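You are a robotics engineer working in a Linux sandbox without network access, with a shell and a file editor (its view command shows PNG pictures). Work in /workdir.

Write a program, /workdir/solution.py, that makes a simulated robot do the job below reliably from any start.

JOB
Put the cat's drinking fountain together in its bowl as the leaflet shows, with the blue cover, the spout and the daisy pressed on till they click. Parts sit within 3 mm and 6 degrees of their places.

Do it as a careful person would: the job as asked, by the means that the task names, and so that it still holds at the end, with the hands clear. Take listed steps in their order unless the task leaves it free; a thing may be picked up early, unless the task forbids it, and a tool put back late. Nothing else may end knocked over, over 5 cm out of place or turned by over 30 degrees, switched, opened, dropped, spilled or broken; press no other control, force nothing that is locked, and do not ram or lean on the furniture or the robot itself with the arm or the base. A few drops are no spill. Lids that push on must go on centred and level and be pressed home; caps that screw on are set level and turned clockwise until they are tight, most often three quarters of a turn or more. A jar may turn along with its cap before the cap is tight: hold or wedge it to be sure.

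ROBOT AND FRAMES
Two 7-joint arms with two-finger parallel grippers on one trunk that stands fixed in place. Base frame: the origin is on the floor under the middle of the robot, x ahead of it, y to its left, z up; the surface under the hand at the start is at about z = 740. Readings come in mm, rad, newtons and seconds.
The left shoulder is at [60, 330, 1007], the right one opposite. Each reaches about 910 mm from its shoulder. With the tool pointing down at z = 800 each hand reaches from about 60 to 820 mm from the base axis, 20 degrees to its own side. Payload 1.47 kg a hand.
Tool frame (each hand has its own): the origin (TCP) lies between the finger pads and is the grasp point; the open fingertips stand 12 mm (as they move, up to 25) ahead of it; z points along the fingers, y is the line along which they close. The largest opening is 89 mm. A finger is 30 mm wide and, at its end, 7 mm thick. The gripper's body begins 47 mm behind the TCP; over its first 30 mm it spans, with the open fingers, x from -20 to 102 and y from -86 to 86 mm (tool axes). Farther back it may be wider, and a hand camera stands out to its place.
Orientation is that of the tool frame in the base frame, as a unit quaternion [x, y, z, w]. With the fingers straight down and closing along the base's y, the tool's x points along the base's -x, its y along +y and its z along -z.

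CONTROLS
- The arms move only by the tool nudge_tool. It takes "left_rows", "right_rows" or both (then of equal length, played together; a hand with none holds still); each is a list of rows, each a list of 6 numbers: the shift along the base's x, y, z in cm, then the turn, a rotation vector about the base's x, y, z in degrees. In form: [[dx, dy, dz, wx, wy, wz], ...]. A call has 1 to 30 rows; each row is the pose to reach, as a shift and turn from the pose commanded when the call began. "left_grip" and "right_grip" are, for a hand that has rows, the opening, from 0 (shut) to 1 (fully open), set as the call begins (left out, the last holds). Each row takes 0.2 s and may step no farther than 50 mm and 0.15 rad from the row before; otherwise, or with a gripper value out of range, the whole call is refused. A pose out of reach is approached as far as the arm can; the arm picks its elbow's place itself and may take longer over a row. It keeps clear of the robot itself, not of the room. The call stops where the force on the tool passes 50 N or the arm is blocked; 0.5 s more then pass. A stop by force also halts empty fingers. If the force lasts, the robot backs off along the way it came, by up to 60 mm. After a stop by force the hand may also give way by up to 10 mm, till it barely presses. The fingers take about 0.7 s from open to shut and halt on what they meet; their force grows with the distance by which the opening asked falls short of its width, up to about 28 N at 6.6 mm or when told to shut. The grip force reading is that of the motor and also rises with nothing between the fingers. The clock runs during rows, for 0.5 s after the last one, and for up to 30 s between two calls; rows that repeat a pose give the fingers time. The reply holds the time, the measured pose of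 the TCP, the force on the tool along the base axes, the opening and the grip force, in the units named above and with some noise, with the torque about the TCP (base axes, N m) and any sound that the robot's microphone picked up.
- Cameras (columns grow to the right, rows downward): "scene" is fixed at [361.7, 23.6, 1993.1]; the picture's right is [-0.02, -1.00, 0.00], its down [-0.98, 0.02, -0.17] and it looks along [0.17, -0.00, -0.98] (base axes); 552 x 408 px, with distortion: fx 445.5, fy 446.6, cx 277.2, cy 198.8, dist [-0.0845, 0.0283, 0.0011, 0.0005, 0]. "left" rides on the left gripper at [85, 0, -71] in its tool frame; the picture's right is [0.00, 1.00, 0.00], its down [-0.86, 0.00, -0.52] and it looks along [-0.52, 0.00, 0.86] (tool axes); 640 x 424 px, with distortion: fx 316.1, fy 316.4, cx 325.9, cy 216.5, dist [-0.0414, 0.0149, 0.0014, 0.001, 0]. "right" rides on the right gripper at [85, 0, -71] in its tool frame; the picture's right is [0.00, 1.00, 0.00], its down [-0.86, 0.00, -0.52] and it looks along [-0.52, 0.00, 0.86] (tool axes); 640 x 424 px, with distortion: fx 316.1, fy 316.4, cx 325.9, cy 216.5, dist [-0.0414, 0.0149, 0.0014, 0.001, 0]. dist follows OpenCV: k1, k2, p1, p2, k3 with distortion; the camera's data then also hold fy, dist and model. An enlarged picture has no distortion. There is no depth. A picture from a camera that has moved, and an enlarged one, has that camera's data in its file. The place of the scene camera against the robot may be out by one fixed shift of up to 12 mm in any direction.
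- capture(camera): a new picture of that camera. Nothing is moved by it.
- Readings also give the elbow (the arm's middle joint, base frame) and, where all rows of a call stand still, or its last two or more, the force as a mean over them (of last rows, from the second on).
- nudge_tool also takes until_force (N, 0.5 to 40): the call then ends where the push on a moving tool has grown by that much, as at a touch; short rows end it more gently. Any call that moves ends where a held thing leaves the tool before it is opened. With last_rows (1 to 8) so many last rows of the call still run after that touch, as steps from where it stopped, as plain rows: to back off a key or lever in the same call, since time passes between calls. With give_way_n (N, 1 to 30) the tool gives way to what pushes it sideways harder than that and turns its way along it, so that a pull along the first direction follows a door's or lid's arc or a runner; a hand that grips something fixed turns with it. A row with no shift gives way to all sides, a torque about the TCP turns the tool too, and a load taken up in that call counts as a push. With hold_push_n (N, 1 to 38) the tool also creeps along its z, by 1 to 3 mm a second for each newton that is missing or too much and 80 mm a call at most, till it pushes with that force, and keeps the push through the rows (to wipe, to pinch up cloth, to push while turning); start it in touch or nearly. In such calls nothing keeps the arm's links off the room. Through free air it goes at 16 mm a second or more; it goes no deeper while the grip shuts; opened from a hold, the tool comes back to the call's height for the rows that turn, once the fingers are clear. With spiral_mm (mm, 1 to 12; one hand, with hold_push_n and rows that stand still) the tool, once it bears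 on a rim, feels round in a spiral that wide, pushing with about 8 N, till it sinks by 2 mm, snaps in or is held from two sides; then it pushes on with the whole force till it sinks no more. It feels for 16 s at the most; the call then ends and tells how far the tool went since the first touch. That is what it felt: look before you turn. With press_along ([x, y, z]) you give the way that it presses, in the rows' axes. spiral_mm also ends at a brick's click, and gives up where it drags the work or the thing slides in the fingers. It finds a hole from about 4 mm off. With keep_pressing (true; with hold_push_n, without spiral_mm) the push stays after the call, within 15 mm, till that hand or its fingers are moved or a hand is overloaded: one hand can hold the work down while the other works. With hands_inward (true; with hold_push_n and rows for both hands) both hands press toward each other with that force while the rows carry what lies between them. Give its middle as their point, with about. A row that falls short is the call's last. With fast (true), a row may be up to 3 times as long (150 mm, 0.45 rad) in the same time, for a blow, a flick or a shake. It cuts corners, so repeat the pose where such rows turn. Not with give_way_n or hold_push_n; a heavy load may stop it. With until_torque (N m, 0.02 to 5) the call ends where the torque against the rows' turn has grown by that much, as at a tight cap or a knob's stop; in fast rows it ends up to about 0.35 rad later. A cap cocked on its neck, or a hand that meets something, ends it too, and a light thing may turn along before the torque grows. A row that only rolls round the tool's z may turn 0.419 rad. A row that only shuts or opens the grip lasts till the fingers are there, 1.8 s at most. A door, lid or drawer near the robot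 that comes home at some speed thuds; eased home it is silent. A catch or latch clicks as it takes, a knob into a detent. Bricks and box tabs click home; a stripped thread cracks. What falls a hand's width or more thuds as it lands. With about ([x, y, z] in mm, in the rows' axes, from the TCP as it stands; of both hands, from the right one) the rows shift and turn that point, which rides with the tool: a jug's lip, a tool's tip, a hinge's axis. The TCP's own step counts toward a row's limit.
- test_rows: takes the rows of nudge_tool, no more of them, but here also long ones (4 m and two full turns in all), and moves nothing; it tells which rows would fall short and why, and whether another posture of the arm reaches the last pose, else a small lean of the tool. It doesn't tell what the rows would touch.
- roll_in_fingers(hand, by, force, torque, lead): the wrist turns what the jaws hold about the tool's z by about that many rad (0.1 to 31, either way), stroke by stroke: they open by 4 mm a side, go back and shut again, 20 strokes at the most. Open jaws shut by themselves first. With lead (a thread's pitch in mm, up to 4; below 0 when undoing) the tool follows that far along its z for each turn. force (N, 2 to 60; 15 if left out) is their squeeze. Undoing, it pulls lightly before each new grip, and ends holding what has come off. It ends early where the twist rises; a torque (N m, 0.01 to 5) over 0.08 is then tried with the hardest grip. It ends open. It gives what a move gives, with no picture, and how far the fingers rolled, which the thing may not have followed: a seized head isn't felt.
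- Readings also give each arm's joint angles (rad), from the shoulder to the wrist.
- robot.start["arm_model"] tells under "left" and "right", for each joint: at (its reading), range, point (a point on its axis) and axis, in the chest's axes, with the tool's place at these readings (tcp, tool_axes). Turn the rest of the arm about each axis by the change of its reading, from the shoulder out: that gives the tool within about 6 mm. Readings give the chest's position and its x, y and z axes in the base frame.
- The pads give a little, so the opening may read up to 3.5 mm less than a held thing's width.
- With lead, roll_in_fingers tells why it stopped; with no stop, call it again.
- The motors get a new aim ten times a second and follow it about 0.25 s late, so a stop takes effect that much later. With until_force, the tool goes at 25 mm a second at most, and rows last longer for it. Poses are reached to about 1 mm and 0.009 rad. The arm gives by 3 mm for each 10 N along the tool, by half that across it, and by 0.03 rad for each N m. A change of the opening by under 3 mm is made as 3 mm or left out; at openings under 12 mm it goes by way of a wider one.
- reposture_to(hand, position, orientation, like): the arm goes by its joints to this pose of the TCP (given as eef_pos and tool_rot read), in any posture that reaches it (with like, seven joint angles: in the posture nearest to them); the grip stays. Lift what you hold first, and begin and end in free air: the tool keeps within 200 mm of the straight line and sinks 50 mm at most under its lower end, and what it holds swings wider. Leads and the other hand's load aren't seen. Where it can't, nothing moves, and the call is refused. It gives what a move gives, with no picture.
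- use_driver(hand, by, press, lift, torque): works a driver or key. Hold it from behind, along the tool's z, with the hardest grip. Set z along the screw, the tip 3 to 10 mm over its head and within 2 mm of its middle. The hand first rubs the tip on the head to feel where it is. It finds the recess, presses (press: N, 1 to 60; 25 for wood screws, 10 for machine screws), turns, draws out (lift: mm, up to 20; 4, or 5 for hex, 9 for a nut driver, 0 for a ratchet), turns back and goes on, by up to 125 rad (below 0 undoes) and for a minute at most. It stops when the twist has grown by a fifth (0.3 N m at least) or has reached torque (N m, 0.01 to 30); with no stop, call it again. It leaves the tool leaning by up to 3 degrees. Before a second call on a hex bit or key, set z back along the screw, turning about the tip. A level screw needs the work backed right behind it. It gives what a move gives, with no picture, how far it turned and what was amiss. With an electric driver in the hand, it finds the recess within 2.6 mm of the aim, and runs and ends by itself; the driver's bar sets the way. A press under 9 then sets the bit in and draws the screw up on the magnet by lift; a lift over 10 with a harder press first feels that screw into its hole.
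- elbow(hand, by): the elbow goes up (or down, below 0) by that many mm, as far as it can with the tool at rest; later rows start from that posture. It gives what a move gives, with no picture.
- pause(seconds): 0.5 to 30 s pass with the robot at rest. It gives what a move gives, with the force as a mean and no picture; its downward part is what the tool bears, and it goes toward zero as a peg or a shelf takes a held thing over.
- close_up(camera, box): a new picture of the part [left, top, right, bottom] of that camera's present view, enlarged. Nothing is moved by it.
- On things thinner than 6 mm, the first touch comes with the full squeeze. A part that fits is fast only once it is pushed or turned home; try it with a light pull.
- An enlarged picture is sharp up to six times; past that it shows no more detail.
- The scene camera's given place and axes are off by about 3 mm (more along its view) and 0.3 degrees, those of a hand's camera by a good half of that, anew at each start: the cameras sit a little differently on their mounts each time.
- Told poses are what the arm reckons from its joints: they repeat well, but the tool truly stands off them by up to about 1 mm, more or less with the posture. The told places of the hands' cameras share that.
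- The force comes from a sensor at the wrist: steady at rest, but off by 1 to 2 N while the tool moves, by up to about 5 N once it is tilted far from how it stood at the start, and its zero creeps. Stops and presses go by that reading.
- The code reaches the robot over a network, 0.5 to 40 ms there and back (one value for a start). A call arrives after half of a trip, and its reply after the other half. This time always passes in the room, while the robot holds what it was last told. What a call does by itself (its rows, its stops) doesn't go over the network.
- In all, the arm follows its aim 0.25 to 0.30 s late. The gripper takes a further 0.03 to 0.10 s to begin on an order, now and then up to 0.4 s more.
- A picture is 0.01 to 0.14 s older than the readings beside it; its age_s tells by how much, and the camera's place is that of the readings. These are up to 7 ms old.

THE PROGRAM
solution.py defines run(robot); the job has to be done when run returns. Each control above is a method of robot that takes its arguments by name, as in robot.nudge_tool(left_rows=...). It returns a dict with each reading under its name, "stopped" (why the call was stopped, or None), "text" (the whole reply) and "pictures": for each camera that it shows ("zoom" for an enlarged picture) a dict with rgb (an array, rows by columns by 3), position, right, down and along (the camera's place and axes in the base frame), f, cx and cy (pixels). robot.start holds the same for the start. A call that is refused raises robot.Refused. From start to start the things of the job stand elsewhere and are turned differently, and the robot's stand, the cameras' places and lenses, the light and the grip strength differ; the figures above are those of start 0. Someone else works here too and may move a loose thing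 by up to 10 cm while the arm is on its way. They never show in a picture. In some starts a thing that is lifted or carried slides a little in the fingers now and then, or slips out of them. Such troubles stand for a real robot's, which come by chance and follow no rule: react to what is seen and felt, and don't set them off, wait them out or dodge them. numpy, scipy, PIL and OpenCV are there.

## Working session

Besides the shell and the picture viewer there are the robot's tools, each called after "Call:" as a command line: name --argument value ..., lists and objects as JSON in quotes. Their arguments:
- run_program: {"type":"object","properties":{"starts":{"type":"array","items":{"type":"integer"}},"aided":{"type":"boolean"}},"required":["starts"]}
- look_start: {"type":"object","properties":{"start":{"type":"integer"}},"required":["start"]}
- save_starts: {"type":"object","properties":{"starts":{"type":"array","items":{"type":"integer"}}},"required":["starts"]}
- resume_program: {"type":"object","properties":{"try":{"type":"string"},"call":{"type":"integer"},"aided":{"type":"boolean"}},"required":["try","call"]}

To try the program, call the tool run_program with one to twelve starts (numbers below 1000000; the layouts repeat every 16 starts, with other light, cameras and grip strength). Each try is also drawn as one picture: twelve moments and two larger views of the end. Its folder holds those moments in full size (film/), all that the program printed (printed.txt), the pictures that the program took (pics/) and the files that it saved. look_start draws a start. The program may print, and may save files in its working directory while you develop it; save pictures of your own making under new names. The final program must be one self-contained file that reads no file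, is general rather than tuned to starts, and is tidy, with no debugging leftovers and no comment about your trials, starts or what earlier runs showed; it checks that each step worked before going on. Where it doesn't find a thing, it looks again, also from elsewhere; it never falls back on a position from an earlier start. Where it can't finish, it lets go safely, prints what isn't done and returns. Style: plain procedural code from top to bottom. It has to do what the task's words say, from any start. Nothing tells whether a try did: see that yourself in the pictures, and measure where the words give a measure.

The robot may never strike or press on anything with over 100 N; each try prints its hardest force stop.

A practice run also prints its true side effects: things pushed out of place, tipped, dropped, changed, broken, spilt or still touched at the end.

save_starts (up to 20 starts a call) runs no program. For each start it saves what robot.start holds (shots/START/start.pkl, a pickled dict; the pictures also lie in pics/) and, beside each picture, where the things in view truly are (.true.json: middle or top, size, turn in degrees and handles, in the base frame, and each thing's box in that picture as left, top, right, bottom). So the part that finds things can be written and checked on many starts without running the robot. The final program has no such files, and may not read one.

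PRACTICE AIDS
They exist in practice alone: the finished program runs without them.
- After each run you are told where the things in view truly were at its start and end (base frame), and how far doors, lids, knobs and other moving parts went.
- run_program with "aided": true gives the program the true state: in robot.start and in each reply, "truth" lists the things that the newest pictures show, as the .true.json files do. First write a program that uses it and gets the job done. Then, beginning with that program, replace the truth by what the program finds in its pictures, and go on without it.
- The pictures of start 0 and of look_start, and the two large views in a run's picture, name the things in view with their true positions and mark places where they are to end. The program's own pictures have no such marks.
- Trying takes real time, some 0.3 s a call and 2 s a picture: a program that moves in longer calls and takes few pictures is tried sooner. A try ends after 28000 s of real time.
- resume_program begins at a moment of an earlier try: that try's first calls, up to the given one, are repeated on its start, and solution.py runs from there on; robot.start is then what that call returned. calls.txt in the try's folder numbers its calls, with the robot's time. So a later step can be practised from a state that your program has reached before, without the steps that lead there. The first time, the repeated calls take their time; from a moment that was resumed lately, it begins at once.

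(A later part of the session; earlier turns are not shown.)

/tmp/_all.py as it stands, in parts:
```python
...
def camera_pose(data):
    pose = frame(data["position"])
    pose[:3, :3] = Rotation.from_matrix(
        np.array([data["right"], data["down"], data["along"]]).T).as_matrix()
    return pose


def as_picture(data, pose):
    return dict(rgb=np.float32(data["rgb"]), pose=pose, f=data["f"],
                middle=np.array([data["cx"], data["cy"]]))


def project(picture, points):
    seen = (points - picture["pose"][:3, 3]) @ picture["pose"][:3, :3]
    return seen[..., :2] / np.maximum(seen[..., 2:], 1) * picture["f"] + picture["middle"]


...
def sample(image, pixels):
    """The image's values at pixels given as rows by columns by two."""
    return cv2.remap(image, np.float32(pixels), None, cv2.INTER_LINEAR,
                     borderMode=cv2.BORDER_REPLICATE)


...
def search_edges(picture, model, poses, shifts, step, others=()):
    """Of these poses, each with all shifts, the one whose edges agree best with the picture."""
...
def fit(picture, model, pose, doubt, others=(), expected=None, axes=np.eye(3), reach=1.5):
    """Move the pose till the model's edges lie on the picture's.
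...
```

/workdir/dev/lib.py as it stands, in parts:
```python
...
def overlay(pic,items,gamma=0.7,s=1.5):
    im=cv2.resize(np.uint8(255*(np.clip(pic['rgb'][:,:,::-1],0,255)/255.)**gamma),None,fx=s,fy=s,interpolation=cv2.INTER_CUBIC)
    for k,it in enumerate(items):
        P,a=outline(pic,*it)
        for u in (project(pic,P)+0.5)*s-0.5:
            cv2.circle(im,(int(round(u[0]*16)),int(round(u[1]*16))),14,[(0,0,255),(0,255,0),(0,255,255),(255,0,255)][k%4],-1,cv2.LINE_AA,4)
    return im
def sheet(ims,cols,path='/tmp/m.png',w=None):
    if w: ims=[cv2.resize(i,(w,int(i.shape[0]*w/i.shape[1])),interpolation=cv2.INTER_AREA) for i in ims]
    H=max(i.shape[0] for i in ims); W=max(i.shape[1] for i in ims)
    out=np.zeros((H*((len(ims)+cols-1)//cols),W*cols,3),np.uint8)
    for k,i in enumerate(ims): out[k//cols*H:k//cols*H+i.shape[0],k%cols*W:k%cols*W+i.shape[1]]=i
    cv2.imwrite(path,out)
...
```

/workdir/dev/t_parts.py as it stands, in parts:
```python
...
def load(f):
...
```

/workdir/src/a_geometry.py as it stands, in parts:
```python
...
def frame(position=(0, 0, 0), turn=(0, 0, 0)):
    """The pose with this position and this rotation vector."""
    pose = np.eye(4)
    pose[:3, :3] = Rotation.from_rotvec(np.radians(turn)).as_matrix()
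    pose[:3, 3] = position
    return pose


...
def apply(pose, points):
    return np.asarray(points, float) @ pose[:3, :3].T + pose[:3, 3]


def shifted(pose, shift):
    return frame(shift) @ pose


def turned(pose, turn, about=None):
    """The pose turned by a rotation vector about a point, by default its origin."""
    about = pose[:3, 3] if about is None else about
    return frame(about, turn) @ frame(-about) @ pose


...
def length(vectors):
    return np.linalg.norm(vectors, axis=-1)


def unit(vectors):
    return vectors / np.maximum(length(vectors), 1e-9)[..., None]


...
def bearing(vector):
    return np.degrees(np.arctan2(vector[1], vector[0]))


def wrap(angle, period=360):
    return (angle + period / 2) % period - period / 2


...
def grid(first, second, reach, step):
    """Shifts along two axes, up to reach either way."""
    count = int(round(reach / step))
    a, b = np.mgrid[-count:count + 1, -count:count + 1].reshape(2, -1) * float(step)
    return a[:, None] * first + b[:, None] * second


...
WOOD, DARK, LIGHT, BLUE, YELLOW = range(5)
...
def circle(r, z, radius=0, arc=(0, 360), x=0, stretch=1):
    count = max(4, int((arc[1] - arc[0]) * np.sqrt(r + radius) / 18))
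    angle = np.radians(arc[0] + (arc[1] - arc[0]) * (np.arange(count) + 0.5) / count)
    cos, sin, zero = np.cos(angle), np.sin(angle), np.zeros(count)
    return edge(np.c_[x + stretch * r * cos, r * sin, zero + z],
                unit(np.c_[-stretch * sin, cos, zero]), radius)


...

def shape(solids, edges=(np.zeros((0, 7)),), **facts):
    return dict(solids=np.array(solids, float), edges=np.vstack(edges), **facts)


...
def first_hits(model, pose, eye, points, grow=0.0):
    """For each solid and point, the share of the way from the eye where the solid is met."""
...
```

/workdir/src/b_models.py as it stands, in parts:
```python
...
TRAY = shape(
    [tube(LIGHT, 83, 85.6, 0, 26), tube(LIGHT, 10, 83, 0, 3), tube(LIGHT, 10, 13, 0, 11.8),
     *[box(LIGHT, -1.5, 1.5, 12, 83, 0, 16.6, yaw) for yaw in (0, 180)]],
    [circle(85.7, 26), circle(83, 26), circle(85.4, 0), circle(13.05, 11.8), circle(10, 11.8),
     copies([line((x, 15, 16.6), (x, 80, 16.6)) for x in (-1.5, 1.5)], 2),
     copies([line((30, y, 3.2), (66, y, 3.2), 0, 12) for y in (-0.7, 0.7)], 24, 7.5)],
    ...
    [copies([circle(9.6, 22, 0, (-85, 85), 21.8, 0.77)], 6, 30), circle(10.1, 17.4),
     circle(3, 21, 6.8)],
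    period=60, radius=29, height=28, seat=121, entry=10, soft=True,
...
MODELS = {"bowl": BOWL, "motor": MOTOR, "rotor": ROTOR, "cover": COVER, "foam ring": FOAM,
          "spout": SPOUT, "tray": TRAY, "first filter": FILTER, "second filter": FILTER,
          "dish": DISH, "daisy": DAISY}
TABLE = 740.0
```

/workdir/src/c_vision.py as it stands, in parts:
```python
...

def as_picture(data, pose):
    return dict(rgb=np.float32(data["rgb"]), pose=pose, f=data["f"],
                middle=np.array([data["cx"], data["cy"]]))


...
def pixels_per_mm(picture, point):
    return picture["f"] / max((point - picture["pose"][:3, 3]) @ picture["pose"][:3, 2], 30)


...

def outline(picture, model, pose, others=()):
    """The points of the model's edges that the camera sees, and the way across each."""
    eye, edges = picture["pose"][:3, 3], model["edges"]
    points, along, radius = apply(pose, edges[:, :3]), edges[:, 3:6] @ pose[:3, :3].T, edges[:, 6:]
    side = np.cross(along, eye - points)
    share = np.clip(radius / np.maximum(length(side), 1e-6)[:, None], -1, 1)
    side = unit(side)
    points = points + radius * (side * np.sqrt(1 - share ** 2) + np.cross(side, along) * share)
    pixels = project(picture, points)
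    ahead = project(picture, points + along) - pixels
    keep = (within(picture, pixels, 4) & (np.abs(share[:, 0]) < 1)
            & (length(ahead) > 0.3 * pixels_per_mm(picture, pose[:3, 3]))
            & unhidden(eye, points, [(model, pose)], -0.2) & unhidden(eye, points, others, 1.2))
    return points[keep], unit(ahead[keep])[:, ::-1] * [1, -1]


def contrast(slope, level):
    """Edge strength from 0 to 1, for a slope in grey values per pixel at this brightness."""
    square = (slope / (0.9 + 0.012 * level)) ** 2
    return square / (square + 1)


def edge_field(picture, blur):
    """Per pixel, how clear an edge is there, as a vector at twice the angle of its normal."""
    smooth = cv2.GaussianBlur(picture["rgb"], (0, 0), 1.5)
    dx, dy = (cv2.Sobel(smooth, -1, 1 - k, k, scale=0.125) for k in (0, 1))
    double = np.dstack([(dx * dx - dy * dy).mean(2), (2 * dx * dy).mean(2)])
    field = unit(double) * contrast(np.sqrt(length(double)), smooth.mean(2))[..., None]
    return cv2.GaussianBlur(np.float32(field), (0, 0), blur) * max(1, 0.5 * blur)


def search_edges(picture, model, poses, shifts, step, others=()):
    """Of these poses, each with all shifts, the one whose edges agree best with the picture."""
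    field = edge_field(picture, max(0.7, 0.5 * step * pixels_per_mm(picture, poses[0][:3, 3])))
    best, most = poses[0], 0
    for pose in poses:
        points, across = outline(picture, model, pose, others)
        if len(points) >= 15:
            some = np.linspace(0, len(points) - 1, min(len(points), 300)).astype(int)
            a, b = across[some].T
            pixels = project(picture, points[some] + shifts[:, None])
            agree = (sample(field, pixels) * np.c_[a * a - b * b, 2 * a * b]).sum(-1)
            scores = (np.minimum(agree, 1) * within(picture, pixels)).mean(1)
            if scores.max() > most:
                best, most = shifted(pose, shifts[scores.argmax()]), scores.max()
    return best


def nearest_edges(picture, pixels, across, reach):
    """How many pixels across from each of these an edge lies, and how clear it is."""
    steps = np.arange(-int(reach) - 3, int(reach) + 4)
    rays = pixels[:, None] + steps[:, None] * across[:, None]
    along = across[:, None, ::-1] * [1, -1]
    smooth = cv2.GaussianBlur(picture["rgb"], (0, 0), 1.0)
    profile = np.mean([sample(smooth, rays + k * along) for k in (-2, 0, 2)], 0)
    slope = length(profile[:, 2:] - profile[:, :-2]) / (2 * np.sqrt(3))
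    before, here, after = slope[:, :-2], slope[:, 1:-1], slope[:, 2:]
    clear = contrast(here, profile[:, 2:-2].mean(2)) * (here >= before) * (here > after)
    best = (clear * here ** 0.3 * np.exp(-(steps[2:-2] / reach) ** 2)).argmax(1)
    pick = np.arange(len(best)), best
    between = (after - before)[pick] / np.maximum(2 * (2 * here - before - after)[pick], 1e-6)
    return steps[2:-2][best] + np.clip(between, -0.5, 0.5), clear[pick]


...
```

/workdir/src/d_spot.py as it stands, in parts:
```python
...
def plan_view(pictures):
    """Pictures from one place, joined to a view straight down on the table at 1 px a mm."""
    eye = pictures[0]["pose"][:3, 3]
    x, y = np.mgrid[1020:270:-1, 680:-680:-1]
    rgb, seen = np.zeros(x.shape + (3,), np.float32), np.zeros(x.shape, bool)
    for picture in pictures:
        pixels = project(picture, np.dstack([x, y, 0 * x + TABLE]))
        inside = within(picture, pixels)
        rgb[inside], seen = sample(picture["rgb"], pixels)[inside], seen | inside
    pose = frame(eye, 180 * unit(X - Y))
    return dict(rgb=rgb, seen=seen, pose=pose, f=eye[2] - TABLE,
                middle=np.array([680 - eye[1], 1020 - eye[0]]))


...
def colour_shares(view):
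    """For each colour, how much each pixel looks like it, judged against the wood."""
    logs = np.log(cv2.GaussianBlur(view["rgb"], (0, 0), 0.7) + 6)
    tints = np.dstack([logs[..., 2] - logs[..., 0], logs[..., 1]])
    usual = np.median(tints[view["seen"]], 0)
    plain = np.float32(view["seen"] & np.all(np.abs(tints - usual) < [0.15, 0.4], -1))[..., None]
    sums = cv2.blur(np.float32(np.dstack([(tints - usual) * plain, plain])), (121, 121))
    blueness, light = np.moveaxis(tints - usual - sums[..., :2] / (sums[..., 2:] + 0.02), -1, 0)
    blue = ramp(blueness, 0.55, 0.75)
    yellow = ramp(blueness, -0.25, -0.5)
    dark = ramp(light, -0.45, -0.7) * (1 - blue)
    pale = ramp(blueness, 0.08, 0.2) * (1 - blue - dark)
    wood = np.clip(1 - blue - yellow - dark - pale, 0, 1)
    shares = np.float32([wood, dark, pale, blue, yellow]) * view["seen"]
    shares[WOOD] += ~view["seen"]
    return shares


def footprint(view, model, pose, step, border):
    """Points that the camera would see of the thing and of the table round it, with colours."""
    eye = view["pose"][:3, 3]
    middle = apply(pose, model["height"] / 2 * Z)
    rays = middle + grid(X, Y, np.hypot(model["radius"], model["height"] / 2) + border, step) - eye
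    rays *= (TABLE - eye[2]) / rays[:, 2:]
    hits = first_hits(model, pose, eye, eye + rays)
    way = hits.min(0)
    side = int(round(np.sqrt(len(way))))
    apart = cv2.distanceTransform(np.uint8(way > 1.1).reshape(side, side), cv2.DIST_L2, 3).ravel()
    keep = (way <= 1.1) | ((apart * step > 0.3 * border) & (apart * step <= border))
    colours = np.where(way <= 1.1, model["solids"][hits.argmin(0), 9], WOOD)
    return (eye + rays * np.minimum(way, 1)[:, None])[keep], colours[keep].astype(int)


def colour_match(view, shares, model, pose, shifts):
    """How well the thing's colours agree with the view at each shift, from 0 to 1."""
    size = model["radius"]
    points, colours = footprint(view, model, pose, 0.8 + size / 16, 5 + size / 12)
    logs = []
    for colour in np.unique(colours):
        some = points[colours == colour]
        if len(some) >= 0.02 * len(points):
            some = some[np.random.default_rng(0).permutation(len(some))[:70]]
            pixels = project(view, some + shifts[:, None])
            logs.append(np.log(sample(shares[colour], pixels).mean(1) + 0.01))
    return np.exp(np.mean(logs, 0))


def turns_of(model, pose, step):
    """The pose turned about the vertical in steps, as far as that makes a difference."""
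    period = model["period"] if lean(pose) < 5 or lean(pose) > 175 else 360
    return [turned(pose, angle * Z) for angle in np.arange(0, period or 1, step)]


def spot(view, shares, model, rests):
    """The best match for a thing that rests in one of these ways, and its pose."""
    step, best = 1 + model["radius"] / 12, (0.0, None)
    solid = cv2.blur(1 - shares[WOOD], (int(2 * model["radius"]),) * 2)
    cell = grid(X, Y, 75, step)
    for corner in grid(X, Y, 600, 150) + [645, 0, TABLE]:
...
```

View /tmp/m.png

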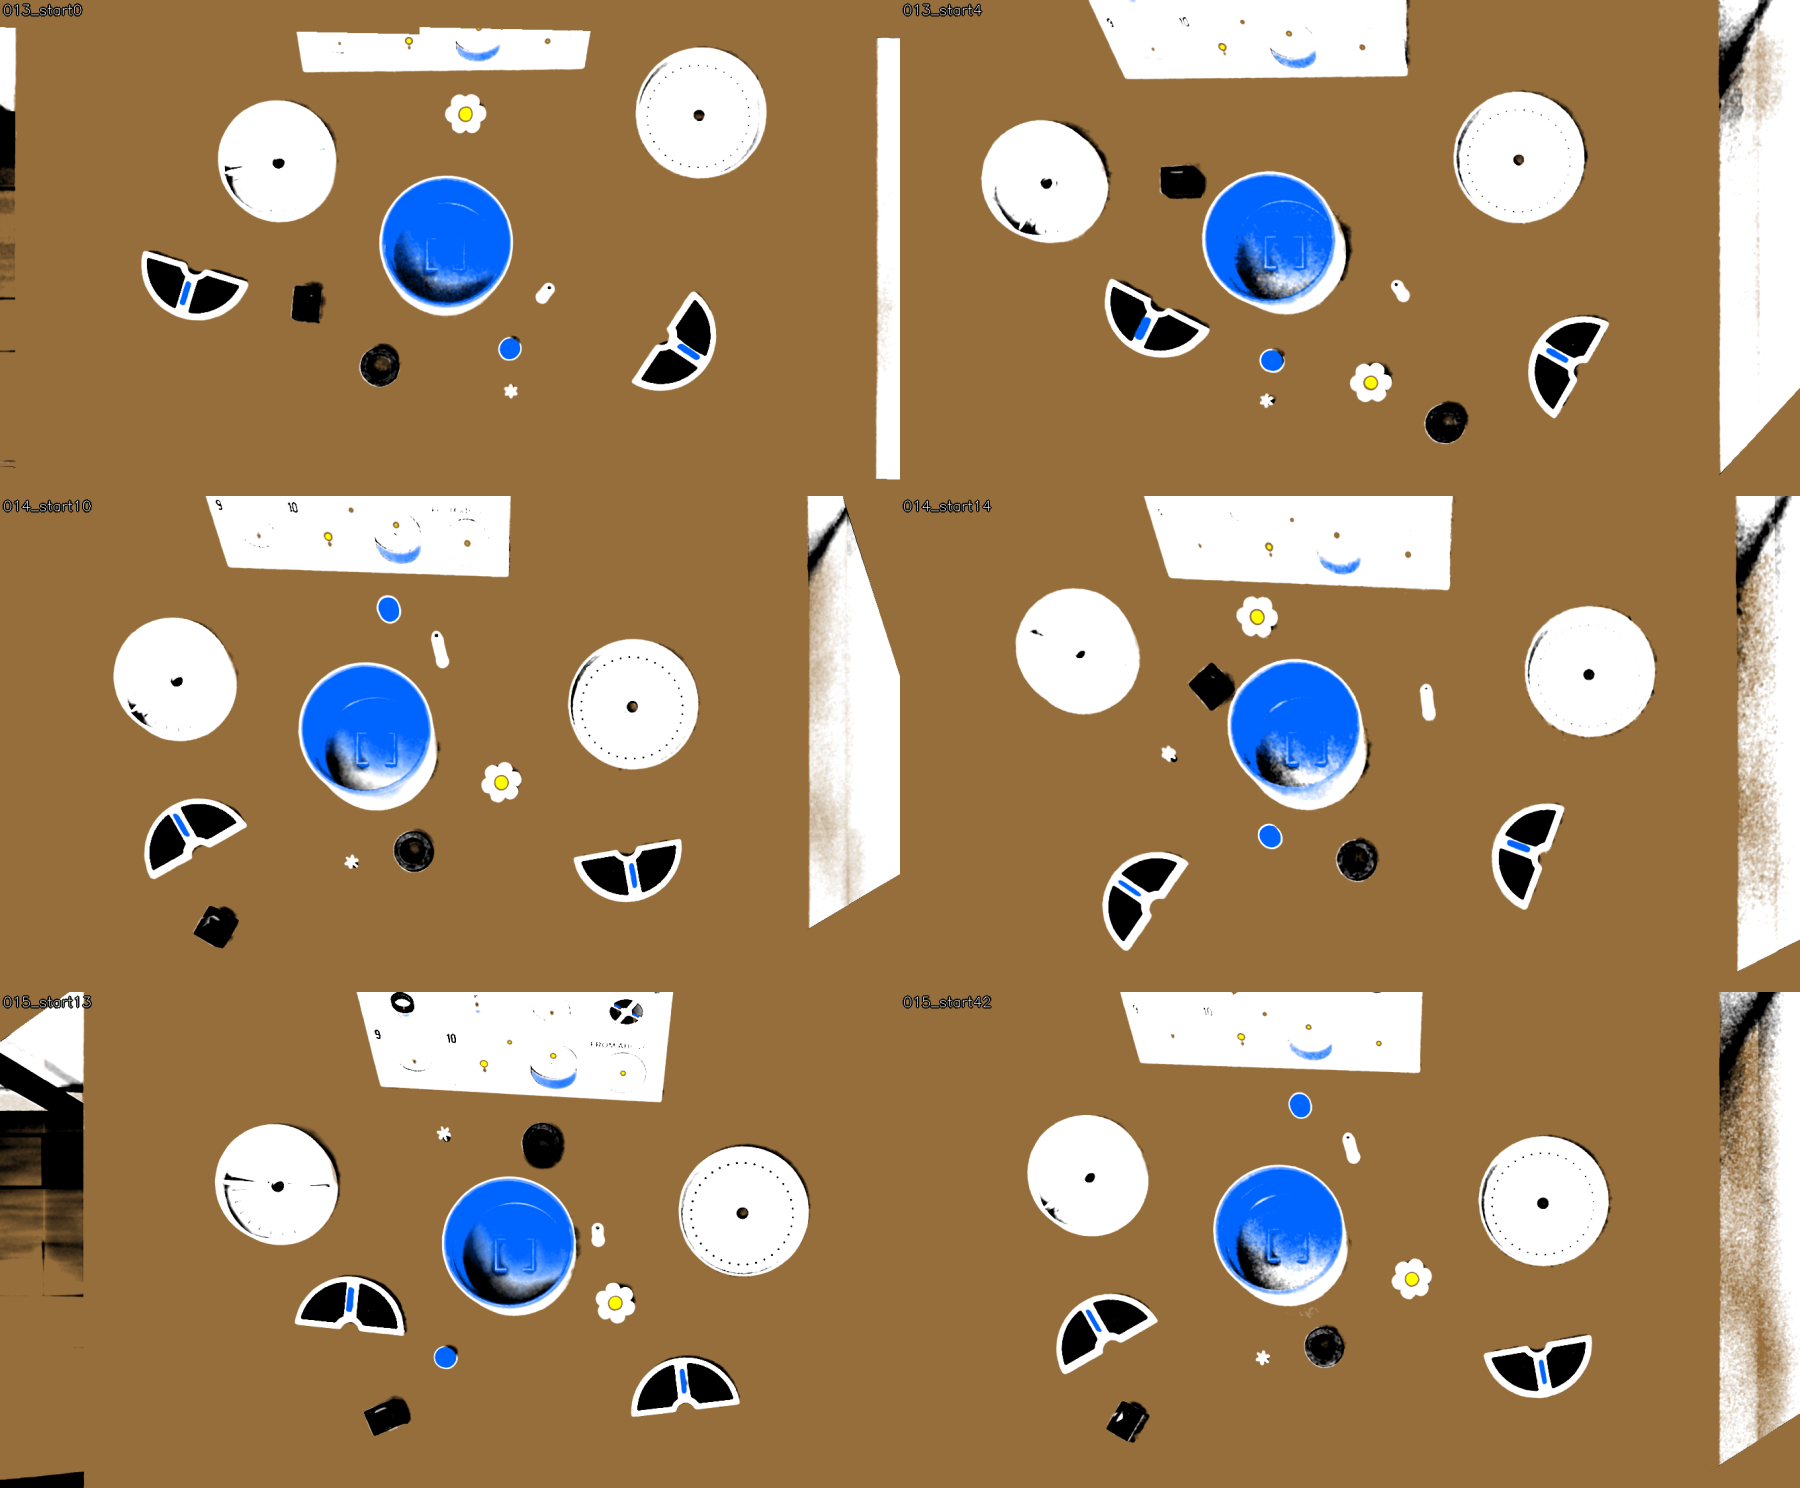

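```bash
cd /workdir; python3 - <<'E'
s=open('src/a_geometry.py').read()
s=s.replace('''def shape(solids, edges=(np.zeros((0, 7)),), **facts):
    return dict(solids=np.array(solids, float), edges=np.vstack(edges), **facts)
''','''def shape(solids, edges, **facts):
    """A model, with the middle, the radius and the height of its edges."""
    edges = np.vstack(edges)
    middle = (edges[:, :3].min(0) + edges[:, :3].max(0)) / 2
    return dict(solids=np.array(solids, float), edges=edges, middle=middle,
                radius=np.max(length(edges[:, :2] - middle[:2]) + edges[:, 6]),
                height=edges[:, 2].max(), **facts)
''')
open('src/a_geometry.py','w').write(s)
import re
s=open('src/b_models.py').read()
s=re.sub(r', radius=\d+, height=\d+','',s)
s=s.replace("circle(3, 21, 6.8)]","circle(3, 21, 6.8), circle(10, 0)]")
open('src/b_models.py','w').write(s)
s=open('src/d_spot.py').read()
s=s[:s.index('def footprint')]+'''def footprint(view, model, pose, step, border):
    """Points that the camera would see of the thing and of the table round it, with colours."""
    eye, reach = view["pose"][:3, 3], np.hypot(model["radius"], model["height"] / 2) + border
    rays = apply(pose, model["middle"]) + grid(X, Y, reach, step) - eye
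    rays *= (TABLE - eye[2]) / rays[:, 2:]
    hits = first_hits(model, pose, eye, eye + rays)
    way, side = hits.min(0), int(round(np.sqrt(len(rays))))
    apart = cv2.distanceTransform(np.uint8(way > 1.1).reshape(side, side), cv2.DIST_L2, 3).ravel()
    keep = (way <= 1.1) | ((apart * step > 0.3 * border) & (apart * step <= border))
    colours = np.where(way <= 1.1, model["solids"][hits.argmin(0), 9], WOOD)
    return (eye + rays * np.minimum(way, 1)[:, None])[keep], colours[keep].astype(int)


def colour_match(view, shares, model, pose, shifts):
    """How well the thing's colours agree with the view at each shift, from 0 to 1."""
    size = max(model["radius"], 0.3 * model["height"])
    points, colours = footprint(view, model, pose, 0.7 + size / 18, 5 + size / 12)
    logs = []
    for colour in np.unique(colours):
        some = points[colours == colour]
        if len(some) >= 0.02 * len(points):
            some = some[np.random.default_rng(0).permutation(len(some))[:100]]
            pixels = project(view, some + shifts[:, None])
            logs.append(np.log(sample(shares[colour], pixels).mean(1) + 0.01))
    return np.exp(np.mean(logs, 0))


def turns_of(model, pose, step):
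    """The pose turned about the vertical in steps, as far as that makes a difference."""
    period = model["period"] if abs(pose[2, 2]) > 0.99 else 360
    middle = apply(pose, model["middle"])
    return [turned(pose, angle * Z, middle) for angle in np.arange(0, period or 1, step)]


def match_at(view, shares, model, rests, spot):
    """How well a thing, resting in one of these ways, explains a patch seen at this spot."""
    eye, step = view["pose"][:3, 3], 1 + model["radius"] / 25
    shifts, score, best = grid(X, Y, 5 * step, step), 0.0, None
    for rest in rests:
        middle = apply(rest, model["middle"])
        place = eye + (spot - eye) * (eye[2] - middle[2]) / (eye[2] - spot[2])
        for pose in turns_of(model, shifted(rest, place - middle), 15):
            scores = colour_match(view, shares, model, pose, shifts)
            if scores.max() > score:
                score, best = scores.max(), shifted(pose, shifts[scores.argmax()])
    if score < 0.4:
        return 0.0, best
    poses = turns_of(model, best, 3) if model is TRAY else [best]
    best = search_edges(view, model, poses, grid(X, Y, 2 * step, 1), 1)
    best, share = fit(view, model, best, [3, 3, 0.1, 0.1, 0.1, 10], reach=1.5 * step)
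    return score * (0.5 + share), best


def patches(shares, least):
    """The spots on the table where something that wide, or wider, covers the wood."""
    depth = cv2.distanceTransform(np.uint8(shares[WOOD] < 0.5), cv2.DIST_L2, 3)
    _, _, sizes, middles = cv2.connectedComponentsWithStats(np.uint8(depth > least / 2))
    return [np.array([1020 - row, 680 - column, TABLE])
            for size, (column, row) in zip(sizes[1:, 4], middles[1:]) if size > 20]


def blank_out(shares, mask):
    shares[:, cv2.dilate(np.uint8(mask), np.ones((7, 7))) > 0] = np.float32([[0.8]] + [[0.1]] * 4)


def covered_by(view, model, pose):
    points, _ = footprint(view, model, pose, 1.5, 0)
    hull = cv2.convexHull(np.int32(project(view, points)))
    return cv2.fillConvexPoly(np.zeros(view["seen"].shape, np.uint8), hull, 1)


def share_out(view, shares, rests, least):
    """Give each patch to the thing that explains it best. Rests tells how each may lie."""
    found, matches = {}, {}
    while len(found) < len(rests):
        keys = [(name, *np.round(spot)) for name in rests if name not in found
                for spot in patches(shares, least)]
        for name, *spot in set(keys) - set(matches):
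            matches[name, *spot] = match_at(view, shares, MODELS[name], rests[name], np.array(spot))
        key = max(keys, key=lambda key: matches[key][0], default=None)
        if key is None or matches[key][0] < 0.45:
            break
        found[key[0]] = matches[key][1]
        blank_out(shares, covered_by(view, MODELS[key[0]], found[key[0]]))
    return found


def spot_things(view, rests, known):
    """Find these things in a plan view, apart from the known ones; also the room's wide areas."""
    shares = colour_shares(view)
    for model, pose in known:
        blank_out(shares, covered_by(view, model, pose))
    found = share_out(view, shares, {n: r for n, r in rests.items() if MODELS[n]["radius"] > 50}, 50)
    room = cv2.morphologyEx(np.uint8((shares[WOOD] < 0.5) | ~view["seen"]), cv2.MORPH_OPEN,
                            np.ones((75, 75)))
    blank_out(shares, room)
    found |= share_out(view, shares, {n: r for n, r in rests.items() if MODELS[n]["radius"] < 50}, 4)
    return found, (room > 0) & view["seen"]
'''
s=s.replace('''    shares = np.float32([wood, dark, pale, blue, yellow]) * view["seen"]
''','''    shares = np.float32([wood, dark, pale, blue, yellow])
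    shares[1:] = 0.75 * shares[1:] + 0.25 * (1 - wood)
    shares *= view["seen"]
''')
open('src/d_spot.py','w').write(s)
E
cat > dev/t_spot.py <<'E'
exec(open('/workdir/dev/lib.py').read())
import time
NAMES={'bowl':'fountain bowl','dish':'drinking dish','tray':'filter tray','first filter':'carbon filter','second filter':'carbon filter','daisy':'plastic daisy','foam ring':'foam ring','motor':'cordless pump motor','cover':'rotor cover','spout':'riser spout','rotor':'pump rotor'}
def true_pose(t):
    T=frame([t['centre'][0],t['centre'][1],t['foot_top_z'][0]],Z*t['yaw'])
    return T@frame([-42,0,0]) if 'carbon' in t['name'] else T
_m=match_at; LOG=[]
def match_at(view,shares,model,rests,spot):
    r=_m(view,shares,model,rests,spot); LOG.append((model,r)); return r
if __name__=='__main__':
  for f in sorted(glob.glob('runs/01[345]*/data.pkl'))[int(sys.argv[1])::int(sys.argv[2])]:
    d=pickle.load(open(f,'rb')); T=d['truth']+[t for t in d['start']['truth'] if 'bowl' in t['name']]; t0=time.time(); LOG.clear()
    view=plan_view([as_picture(t,camera_pose(t)) for t in d['tiles']])
    found,room=spot_things(view,{n:[frame(TABLE*Z)] for n in MODELS},[])
    out=[]; E={}
    for n,P in found.items():
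        t=min([t for t in T if t['name']==NAMES[n]],key=lambda t:length((P-true_pose(t))[:2,3])); E[n]=(P-true_pose(t))[:2,3],wrap(bearing(P[:,0])-t['yaw'],MODELS[n]['period'] or 1e-3)
    b=np.median([e[0] for e in E.values()],0)
    for n in NAMES:
        if n not in found: out.append(n[:3]+' MISSING'); continue
        s=[r[0] for m,r in LOG if r[1] is found[n]][0]; s2=max([r[0] for m,r in LOG if m is MODELS[n] and r[1] is not None and length((r[1]-found[n])[:2,3])>20]+[0])
        out.append(f'{n[:3]} {s*10:.0f}/{s2*10:.0f} {length(E[n][0]-b):.0f},{E[n][1]:.0f}')
    print(f[13:-9],'%.0fs'%(time.time()-t0),b.round(),'|'.join(out))
E
python3 dev/t_spot.py 0 1
```

```text
t0 23s [3. 7.] bow 12/4 1,-0|dis 11/8 2,0|tra 13/5 0,-0|fir 12/12 1,0|sec 12/12 1,0|dai 13/4 1,-0|foa 10/6 0,-0|mot 9/6 1,0|cov 9/4 1,-0|spo 11/8 1,-0|rot 9/5 0,0
t1 19s [-3. -4.] bow 10/4 0,-84|dis 11/8 3,0|tra 12/5 2,-1|fir 12/9 3,-1|sec 9/12 4,5|dai 12/4 1,-1|foa 10/6 1,-0|mot 9/7 2,-0|cov 10/3 1,-0|spo 12/6 1,-0|rot 11/5 2,2
t2 18s [-3. -1.] bow 10/4 0,-47|dis 10/8 1,-0|tra 10/5 1,-0|fir 12/11 2,-0|sec 11/12 1,0|dai 11/5 1,0|foa 9/6 0,0|mot 10/6 0,0|cov 9/4 1,-0|spo 10/5 1,0|rot 8/5 1,-5
t3 19s [-9.  6.] bow 9/4 1,65|dis 10/8 3,0|tra 12/5 2,0|fir 13/12 1,0|sec 12/13 2,-0|dai 12/5 1,1|foa 12/7 2,-0|mot 11/6 1,0|cov 10/3 1,-0|spo 11/5 3,0|rot 11/4 1,-1
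t4 19s [ 5. -5.] bow 10/4 1,-85|dis 10/8 3,-0|tra 11/4 3,0|fir 13/12 3,0|sec 12/13 1,-0|dai 12/4 1,0|foa 9/7 2,-0|mot 10/6 1,-0|cov 10/4 1,0|spo 10/5 2,-0|rot 11/5 1,0
t5 21s [15. 10.] bow 9/4 1,-84|dis 12/8 2,-0|tra 12/5 0,0|fir 9/9 0,-6|sec 9/9 1,8|dai 12/5 1,0|foa 9/6 1,-0|mot 10/6 1,0|cov 10/4 0,0|spo 11/5 1,-0|rot 12/5 0,1
t6 23s [-3. 13.] bow 10/4 0,-14|dis 12/9 1,-0|tra 13/5 1,-0|fir 12/10 1,-0|sec 10/12 0,6|dai 13/5 1,1|foa 11/6 1,0|mot 10/7 1,0|cov 11/3 1,-0|spo 12/5 1,0|rot 12/5 0,-0
t7 21s [-5.  2.] bow 9/4 1,-76|dis 12/8 2,0|tra 11/5 1,-0|fir 13/9 2,-1|sec 9/13 2,7|dai 12/4 0,-0|foa 9/6 1,0|mot 8/6 2,-0|cov 10/3 1,-0|spo 11/6 1,0|rot 13/5 1,1
t10 18s [3. 9.] bow 12/4 0,-0|dis 12/8 0,-0|tra 13/5 1,0|fir 13/10 1,-0|sec 10/13 1,6|dai 13/5 1,-0|foa 10/6 1,0|mot 10/7 1,0|cov 10/3 0,0|spo 12/6 1,0|rot 12/5 1,0
t11 21s [-1. -6.] bow 10/4 1,83|dis 11/8 1,0|tra 11/4 1,0|fir 12/11 1,-0|sec 11/12 0,0|dai 12/4 1,-0|foa 10/6 1,-0|mot 8/7 846,83|cov 9/4 1,-0|spo 11/6 0,-0|rot 10/5 1,0
t12 19s [ 5. -4.] bow 12/4 0,0|dis 12/8 2,-0|tra 12/5 2,-1|fir 13/12 2,-1|sec 12/13 2,0|dai 13/5 1,-0|foa 11/6 0,-0|mot 10/8 2,-1|cov 10/3 2,-0|spo 11/7 1,0|rot 9/5 1,1
t13 24s [-9.  2.] bow 9/4 0,84|dis 11/8 2,0|tra 12/5 2,-0|fir 12/4 2,0|sec MISSING|dai 12/4 2,-0|foa 10/6 1,-0|mot 10/6 2,0|cov 10/4 1,0|spo 11/5 1,-0|rot 11/6 1,-0
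t14 24s [ 4. 14.] bow 9/4 1,85|dis 11/8 2,-0|tra 11/5 1,0|fir 11/11 2,1|sec 11/11 2,0|dai 12/4 1,-0|foa 10/7 2,-0|mot 10/6 0,-0|cov 10/3 1,0|spo 11/5 3,-0|rot 10/5 1,9
t15 22s [ 1. 10.] bow 8/4 0,-85|dis 12/8 2,0|tra 12/5 1,0|fir 12/9 1,-0|sec 9/12 2,-5|dai 12/5 1,-0|foa 9/7 1,-0|mot 8/6 3,-77|cov 10/3 1,0|spo 12/5 1,0|rot 11/5 1,-0
t8 23s [ 3. -5.] bow 9/4 0,48|dis 9/8 3,0|tra 10/5 3,-0|fir 12/12 1,-0|sec 12/12 2,0|dai 11/4 1,-0|foa 9/6 1,0|mot 8/6 4,-1|cov 9/4 1,0|spo 11/8 1,0|rot 8/5 1,0
t9 20s [-7. -3.] bow 10/4 0,-76|dis 10/8 4,-0|tra 12/5 2,-0|fir 12/11 1,-0|sec 11/12 3,-0|dai 13/5 1,-1|foa 12/6 2,0|mot 10/7 0,-0|cov 8/4 1,0|spo 11/6 1,-0|rot 12/5 1,0
t13 23s [-9.  1.] bow 10/4 0,10|dis 12/8 2,-0|tra 12/5 2,-0|fir 12/9 2,-0|sec 9/12 2,6|dai 13/4 2,-0|foa 10/6 1,-0|mot 10/6 2,0|cov 10/4 1,-0|spo 11/6 1,-0|rot 12/5 1,0
t19 22s [-4. -4.] bow 11/4 0,-85|dis 12/8 1,-0|tra 13/5 1,-0|fir 13/12 0,-0|sec 12/13 0,-0|dai 13/5 0,0|foa 11/7 0,-0|mot 11/7 1,-0|cov 9/0 1,0|spo 10/6 1,0|rot 11/5 0,-0
t22 24s [  7. -13.] bow 10/4 0,-84|dis 13/8 0,0|tra 13/5 0,-0|fir 12/10 1,-0|sec 10/12 0,-7|dai 13/5 1,0|foa 11/6 1,0|mot 11/7 0,-0|cov 11/4 1,-0|spo 12/7 1,0|rot 10/5 0,-0
t31 22s [5. 9.] bow 10/4 0,-84|dis 11/7 0,0|tra 13/5 1,0|fir 12/11 1,-1|sec 11/12 0,-0|dai 13/5 1,-0|foa 9/8 1,-0|mot 8/7 520,-39|cov 11/3 1,-0|spo 11/6 1,-0|rot 12/5 0,-0
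t42 27s [ 4. -8.] bow 9/4 1,85|dis 11/8 0,0|tra 13/5 1,0|fir 12/10 0,-1|sec 10/12 0,6|dai 13/4 1,-0|foa 9/6 0,-0|mot 10/6 1,-0|cov 11/0 1,-0|spo 12/6 1,-0|rot 8/4 1,-1
t55 29s [ 9. -0.] bow 10/4 1,54|dis 13/8 0,0|tra 13/5 0,-0|fir 12/11 0,-0|sec 11/12 1,-0|dai 13/4 1,-0|foa 11/6 0,-0|mot 10/7 1,0|cov 12/3 1,0|spo 12/7 1,0|rot 11/5 0,0
```

```bash
cd /workdir; cat > /tmp/s.py <<'E'
__name__='x'
exec(open('/workdir/dev/t_spot.py').read())
ims=[]
for f in ['runs/014_start11','runs/015_start31','runs/014_start15','runs/014_start13']:
    d=pickle.load(open(f+'/data.pkl','rb')); LOG.clear()
    view=plan_view([as_picture(t,camera_pose(t)) for t in d['tiles']])
    found,room=spot_things(view,{n:[frame(TABLE*Z)] for n in MODELS},[])
    im=overlay(view,[(MODELS[n],P) for n,P in found.items()],s=1); im[room]//=2; ims.append(im); print(len(LOG))
sheet(ims,2,w=950)
E
python3 /tmp/s.py
```

```text
143
154
148
166
```

View /tmp/m.png

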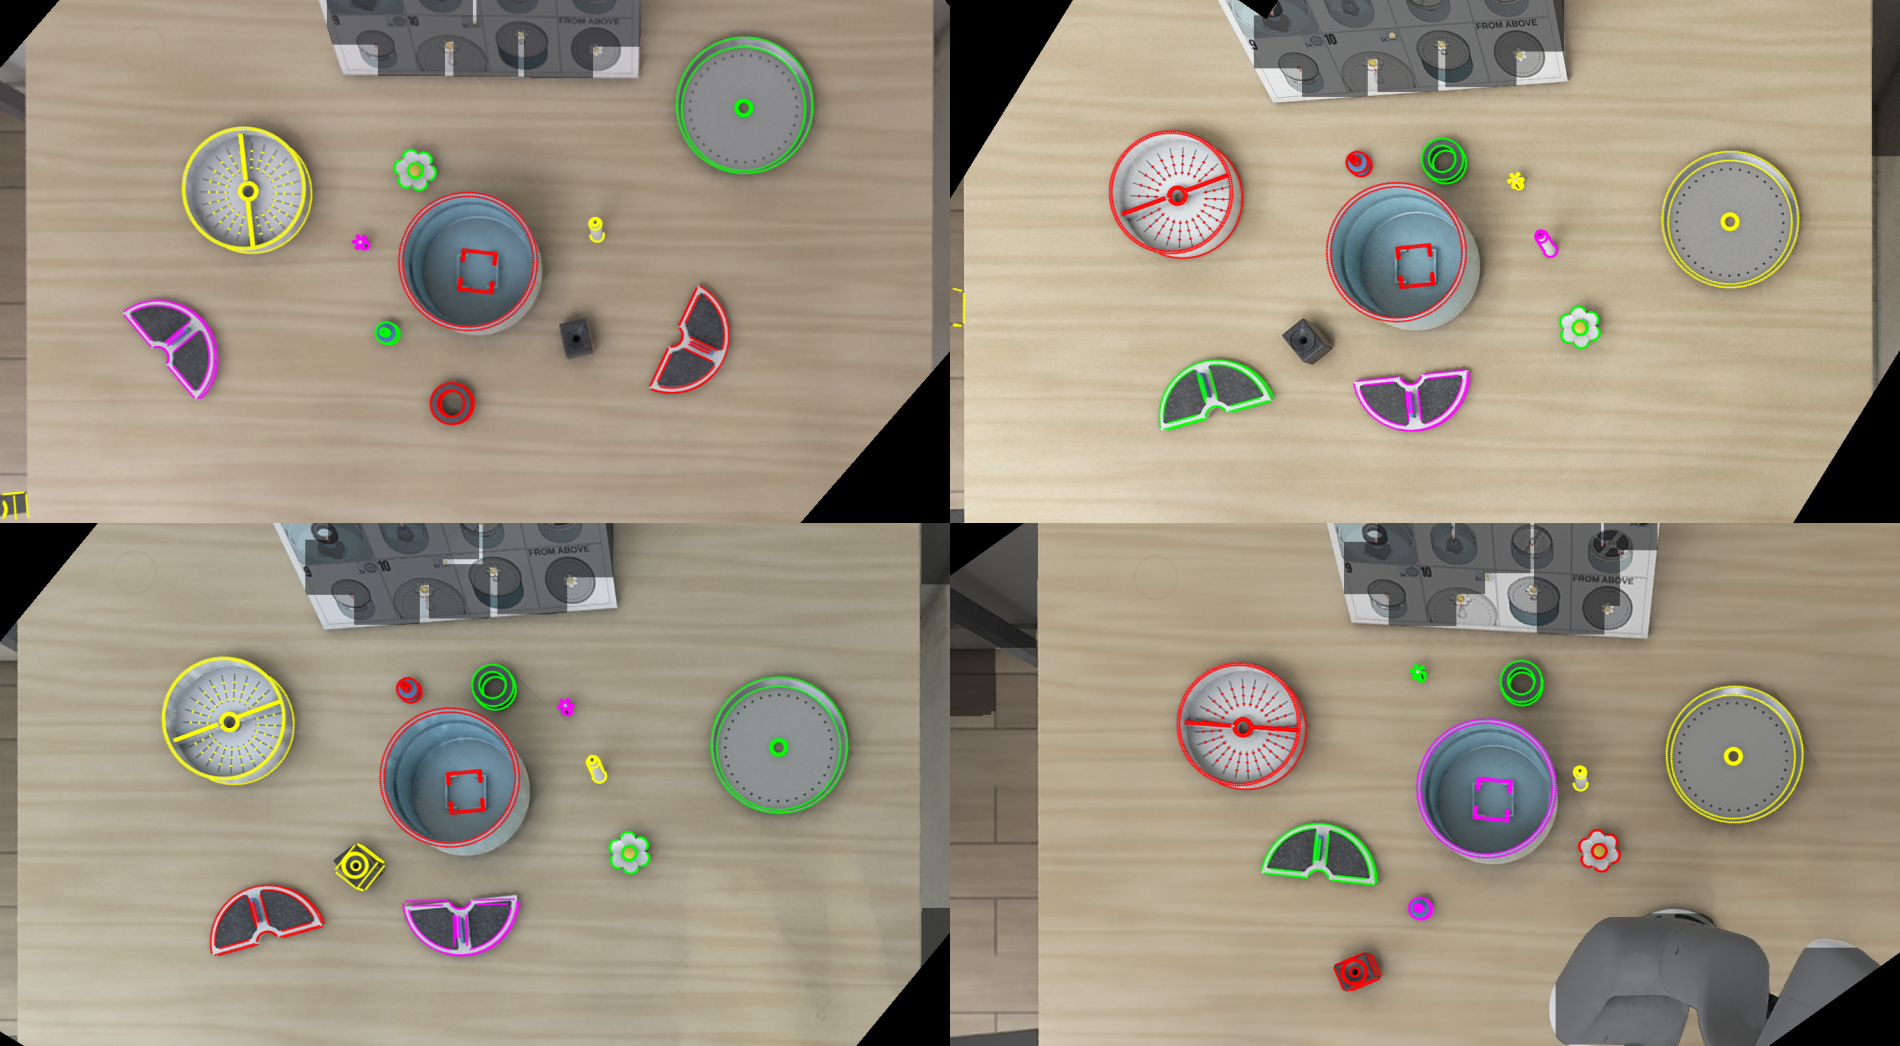

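```bash
cd /workdir; python3 - <<'E'
s=open('src/c_vision.py').read()
s=s.replace('''def as_picture(data, pose):
    return dict(rgb=np.float32(data["rgb"]), pose=pose, f=data["f"],
                middle=np.array([data["cx"], data["cy"]]))
''','''def contrast(slope, level):
    """Edge strength from 0 to 1, for a slope in grey values per pixel at this brightness."""
    square = (slope / (0.9 + 0.012 * level)) ** 2
    return square / (square + 1)


def as_picture(data, pose):
    """A picture from this pose. Its field holds each edge as a vector at twice its angle."""
    rgb = np.float32(data["rgb"])
    smooth = cv2.GaussianBlur(rgb, (0, 0), 1.5)
    dx, dy = (cv2.Sobel(smooth, -1, 1 - k, k, scale=0.125) for k in (0, 1))
    double = np.dstack([(dx * dx - dy * dy).mean(2), (2 * dx * dy).mean(2)])
    field = unit(double) * contrast(np.sqrt(length(double)), smooth.mean(2))[..., None]
    return dict(rgb=rgb, smooth=cv2.GaussianBlur(rgb, (0, 0), 1.0), field=np.float32(field),
                pose=pose, f=data["f"], middle=np.array([data["cx"], data["cy"]]))
''')
a=s.index('def contrast',s.index('def outline')); b=s.index('def search_edges')
s=s[:a]+s[b:]
s=s.replace('''    field = edge_field(picture, max(0.7, 0.5 * step * pixels_per_mm(picture, poses[0][:3, 3])))
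''','''    blur = max(0.7, 0.5 * step * pixels_per_mm(picture, poses[0][:3, 3]))
    field = cv2.GaussianBlur(picture["field"], (0, 0), blur) * max(1, 0.5 * blur)
''')
s=s.replace('''    smooth = cv2.GaussianBlur(picture["rgb"], (0, 0), 1.0)
    profile = np.mean([sample(smooth, rays''','''    profile = np.mean([sample(picture["smooth"], rays''')
open('src/c_vision.py','w').write(s)
s=open('src/d_spot.py').read()
s=s.replace('''    pose = frame(eye, 180 * unit(X - Y))
    return dict(rgb=rgb, seen=seen, pose=pose, f=eye[2] - TABLE,
                middle=np.array([680 - eye[1], 1020 - eye[0]]))
''','''    data = dict(rgb=rgb, f=eye[2] - TABLE, cx=680 - eye[1], cy=1020 - eye[0])
    return dict(as_picture(data, frame(eye, 180 * unit(X - Y))), seen=seen)
''')
s=s.replace('''        for pose in turns_of(model, shifted(rest, place - middle), 15):''','''        for pose in turns_of(model, shifted(rest, place - middle), 360 if round_look else 15):''')
s=s.replace('''    shifts, score, best = grid(X, Y, 5 * step, step), 0.0, None
''','''    shifts, score, best = grid(X, Y, 5 * step, step), 0.0, None
    round_look = model is BOWL or model is TRAY
''')
s=s.replace('''    poses = turns_of(model, best, 3) if model is TRAY else [best]
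    best = search_edges(view, model, poses, grid(X, Y, 2 * step, 1), 1)
''','''    best = search_edges(view, model, [best], grid(X, Y, 2 * step, 1), 1)
    best = search_edges(view, model, turns_of(model, best, 4), grid(X, Y, 3, 1), 1)
''')
s=s.replace('''    room = cv2.morphologyEx(np.uint8((shares[WOOD] < 0.5) | ~view["seen"]), cv2.MORPH_OPEN,
                            np.ones((75, 75)))
    blank_out(shares, room)
''','''    other = np.pad((shares[WOOD] < 0.5) | ~view["seen"], 1, constant_values=True)
    other[:, :50] = other[:, -50:] = True
    labels = cv2.connectedComponents(np.uint8(other))[1]
    room = labels[1:-1, 1:-1] == labels[0, 0]
    blank_out(shares, room)
''').replace('(room > 0) & view','room & view')
s=s.replace('''    if score < 0.4:''','''    if score < 0.55:''')
open('src/d_spot.py','w').write(s)
E
python3 dev/t_spot.py 0 1
```

```text
t0 5s [3. 7.] bow 12/0 1,-0|dis 11/8 2,0|tra 13/5 0,-0|fir 12/12 1,0|sec 12/12 1,0|dai 13/0 1,-0|foa 10/6 0,-0|mot 9/6 1,0|cov 9/0 1,-0|spo 11/8 1,-0|rot 9/5 0,0
t1 4s [-3. -4.] bow 12/0 0,-0|dis 11/8 3,0|tra 12/5 2,-1|fir 12/11 3,-1|sec 11/12 4,-1|dai 12/0 1,-1|foa 10/6 1,-0|mot 9/7 2,-0|cov 10/0 1,-0|spo 12/6 1,-0|rot 11/0 2,1
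t2 4s [-3. -1.] bow 12/0 0,0|dis 10/8 1,-0|tra 10/5 1,-0|fir 12/11 2,-0|sec 11/12 1,0|dai 11/0 1,0|foa 9/6 0,0|mot 10/6 0,0|cov 9/0 1,-0|spo 10/5 1,0|rot 8/4 1,-5
t3 4s [-9.  6.] bow 11/0 1,1|dis 10/8 3,0|tra 12/5 3,0|fir 13/12 1,0|sec 12/13 2,-0|dai 12/0 1,1|foa 12/7 2,-0|mot 11/7 1,0|cov 10/0 1,-0|spo 11/5 3,0|rot 12/0 1,1
t4 4s [ 5. -5.] bow 12/0 1,0|dis 10/8 3,-0|tra 11/4 3,0|fir 13/12 3,0|sec 12/13 1,-0|dai 12/0 1,0|foa 9/7 2,-0|mot 10/7 1,-0|cov 10/0 1,0|spo 10/5 2,-0|rot 10/5 1,-0
t5 4s [15. 10.] bow 10/0 0,0|dis 12/8 2,-0|tra 12/5 0,0|fir 11/11 0,0|sec 11/11 1,0|dai 12/0 1,0|foa 9/6 1,-0|mot 10/6 1,0|cov 10/0 0,0|spo 11/5 1,-0|rot 12/5 0,0
t6 5s [-3. 13.] bow 12/0 0,0|dis 12/9 1,-0|tra 13/5 1,-0|fir 12/11 1,-0|sec 11/12 1,0|dai 13/0 1,1|foa 11/6 1,0|mot 10/7 1,0|cov 11/0 1,-0|spo 12/5 1,0|rot 12/0 0,0
t7 4s [-5.  2.] bow 11/0 1,-0|dis 12/8 2,0|tra 11/5 1,-0|fir 13/12 2,-1|sec 12/13 2,-0|dai 12/0 0,-0|foa 9/6 1,0|mot 8/7 2,-1|cov 10/0 1,-0|spo 11/5 1,0|rot 13/5 1,1
t10 4s [3. 9.] bow 12/0 0,-0|dis 12/8 0,-0|tra 13/6 1,0|fir 13/12 1,-0|sec 12/13 1,-0|dai 13/0 1,-0|foa 10/6 1,0|mot 10/7 1,0|cov 10/0 0,0|spo 12/6 1,0|rot 12/0 1,0
t11 4s [-1. -6.] bow 12/0 1,-0|dis 11/8 1,0|tra 11/5 1,0|fir 12/11 1,-0|sec 11/12 0,0|dai 12/0 1,-0|foa 10/6 0,-0|mot 7/7 9,83|cov 9/0 1,-0|spo 11/6 0,-0|rot 10/5 1,-0
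t12 4s [ 5. -4.] bow 12/0 0,-0|dis 12/8 2,-0|tra 13/5 2,-0|fir 13/12 2,-1|sec 12/13 2,0|dai 13/0 1,-0|foa 11/6 0,-0|mot 10/7 2,-1|cov 10/0 2,-0|spo 11/7 1,0|rot 9/5 1,1
t13 4s [-9.  2.] bow 11/0 0,0|dis 11/8 2,0|tra 11/5 2,-0|fir 12/0 2,0|sec MISSING|dai 12/0 2,-0|foa 10/6 1,-0|mot 10/6 2,-0|cov 10/0 1,0|spo 11/5 1,-0|rot 11/5 1,0
t14 5s [ 4. 14.] bow 10/0 1,1|dis 11/8 2,-0|tra 11/5 1,-0|fir 11/11 2,1|sec 11/11 2,0|dai 12/0 1,-0|foa 10/7 2,-0|mot 10/7 0,-0|cov 10/0 1,0|spo 11/5 3,-0|rot 10/0 1,9
t15 4s [ 1. 10.] bow 10/0 0,-0|dis 12/8 2,0|tra 12/5 2,0|fir 12/12 1,-0|sec 12/12 1,-0|dai 12/0 0,-0|foa 9/7 1,-0|mot 10/6 1,0|cov 10/0 1,0|spo 12/5 1,0|rot 11/5 1,-0
t8 5s [ 3. -5.] bow 11/0 0,-0|dis 9/8 3,0|tra 10/5 3,-0|fir 12/12 1,-0|sec 12/12 2,0|dai 11/0 1,-0|foa 9/6 1,0|mot 8/6 4,-1|cov 9/0 1,0|spo 11/8 1,0|rot 9/5 1,0
t9 4s [-7. -3.] bow 12/0 0,-0|dis 10/8 4,-0|tra 13/5 2,-0|fir 12/11 1,-0|sec 11/12 3,-0|dai 13/0 2,-1|foa 12/6 2,0|mot 10/7 0,-0|cov 8/0 1,0|spo 11/5 1,-0|rot 12/5 1,0
t13 6s [-10.   1.] bow 7/0 13,-78|dis 12/8 2,-0|tra 12/5 2,-0|fir 12/12 2,-0|sec 12/12 1,-0|dai 13/0 1,-0|foa 10/6 1,-0|mot 10/6 2,0|cov 10/0 1,-0|spo 11/5 1,-0|rot 12/5 2,0
t19 5s [-4. -4.] bow 13/0 0,-0|dis 12/8 1,-0|tra 13/5 1,-0|fir 13/12 0,-0|sec 12/13 0,-0|dai 13/0 0,0|foa 11/7 0,-0|mot 11/7 1,-0|cov 9/0 1,0|spo 10/6 1,0|rot 11/5 0,-0
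t22 5s [  7. -13.] bow 12/0 0,0|dis 13/8 0,0|tra 13/5 0,-0|fir 12/12 0,-0|sec 12/12 1,-0|dai 13/0 1,0|foa 11/6 1,0|mot 11/7 0,-0|cov 11/0 1,-0|spo 12/7 1,0|rot 10/5 0,-0
t31 5s [5. 9.] bow 11/0 0,0|dis 11/7 0,0|tra 13/6 2,0|fir 12/11 2,-1|sec 11/12 0,-0|dai 13/0 1,-0|foa 9/8 1,-0|mot 7/6 10,-88|cov 11/0 1,-0|spo 11/6 1,-0|rot 12/5 0,-0
t42 5s [ 4. -8.] bow 11/0 0,-0|dis 11/8 0,0|tra 13/5 1,0|fir 12/12 0,-0|sec 12/12 0,-1|dai 13/0 1,-0|foa 9/6 0,-0|mot 10/7 1,-0|cov 11/0 1,-0|spo 12/5 1,-0|rot 9/5 1,-1
t55 6s [ 9. -0.] bow 12/0 1,0|dis 13/8 0,0|tra 13/5 0,-0|fir 12/11 0,-0|sec 11/12 1,-0|dai 13/0 1,-0|foa 11/6 0,-0|mot 10/6 1,0|cov 12/0 1,0|spo 12/7 1,0|rot 11/0 0,0
```

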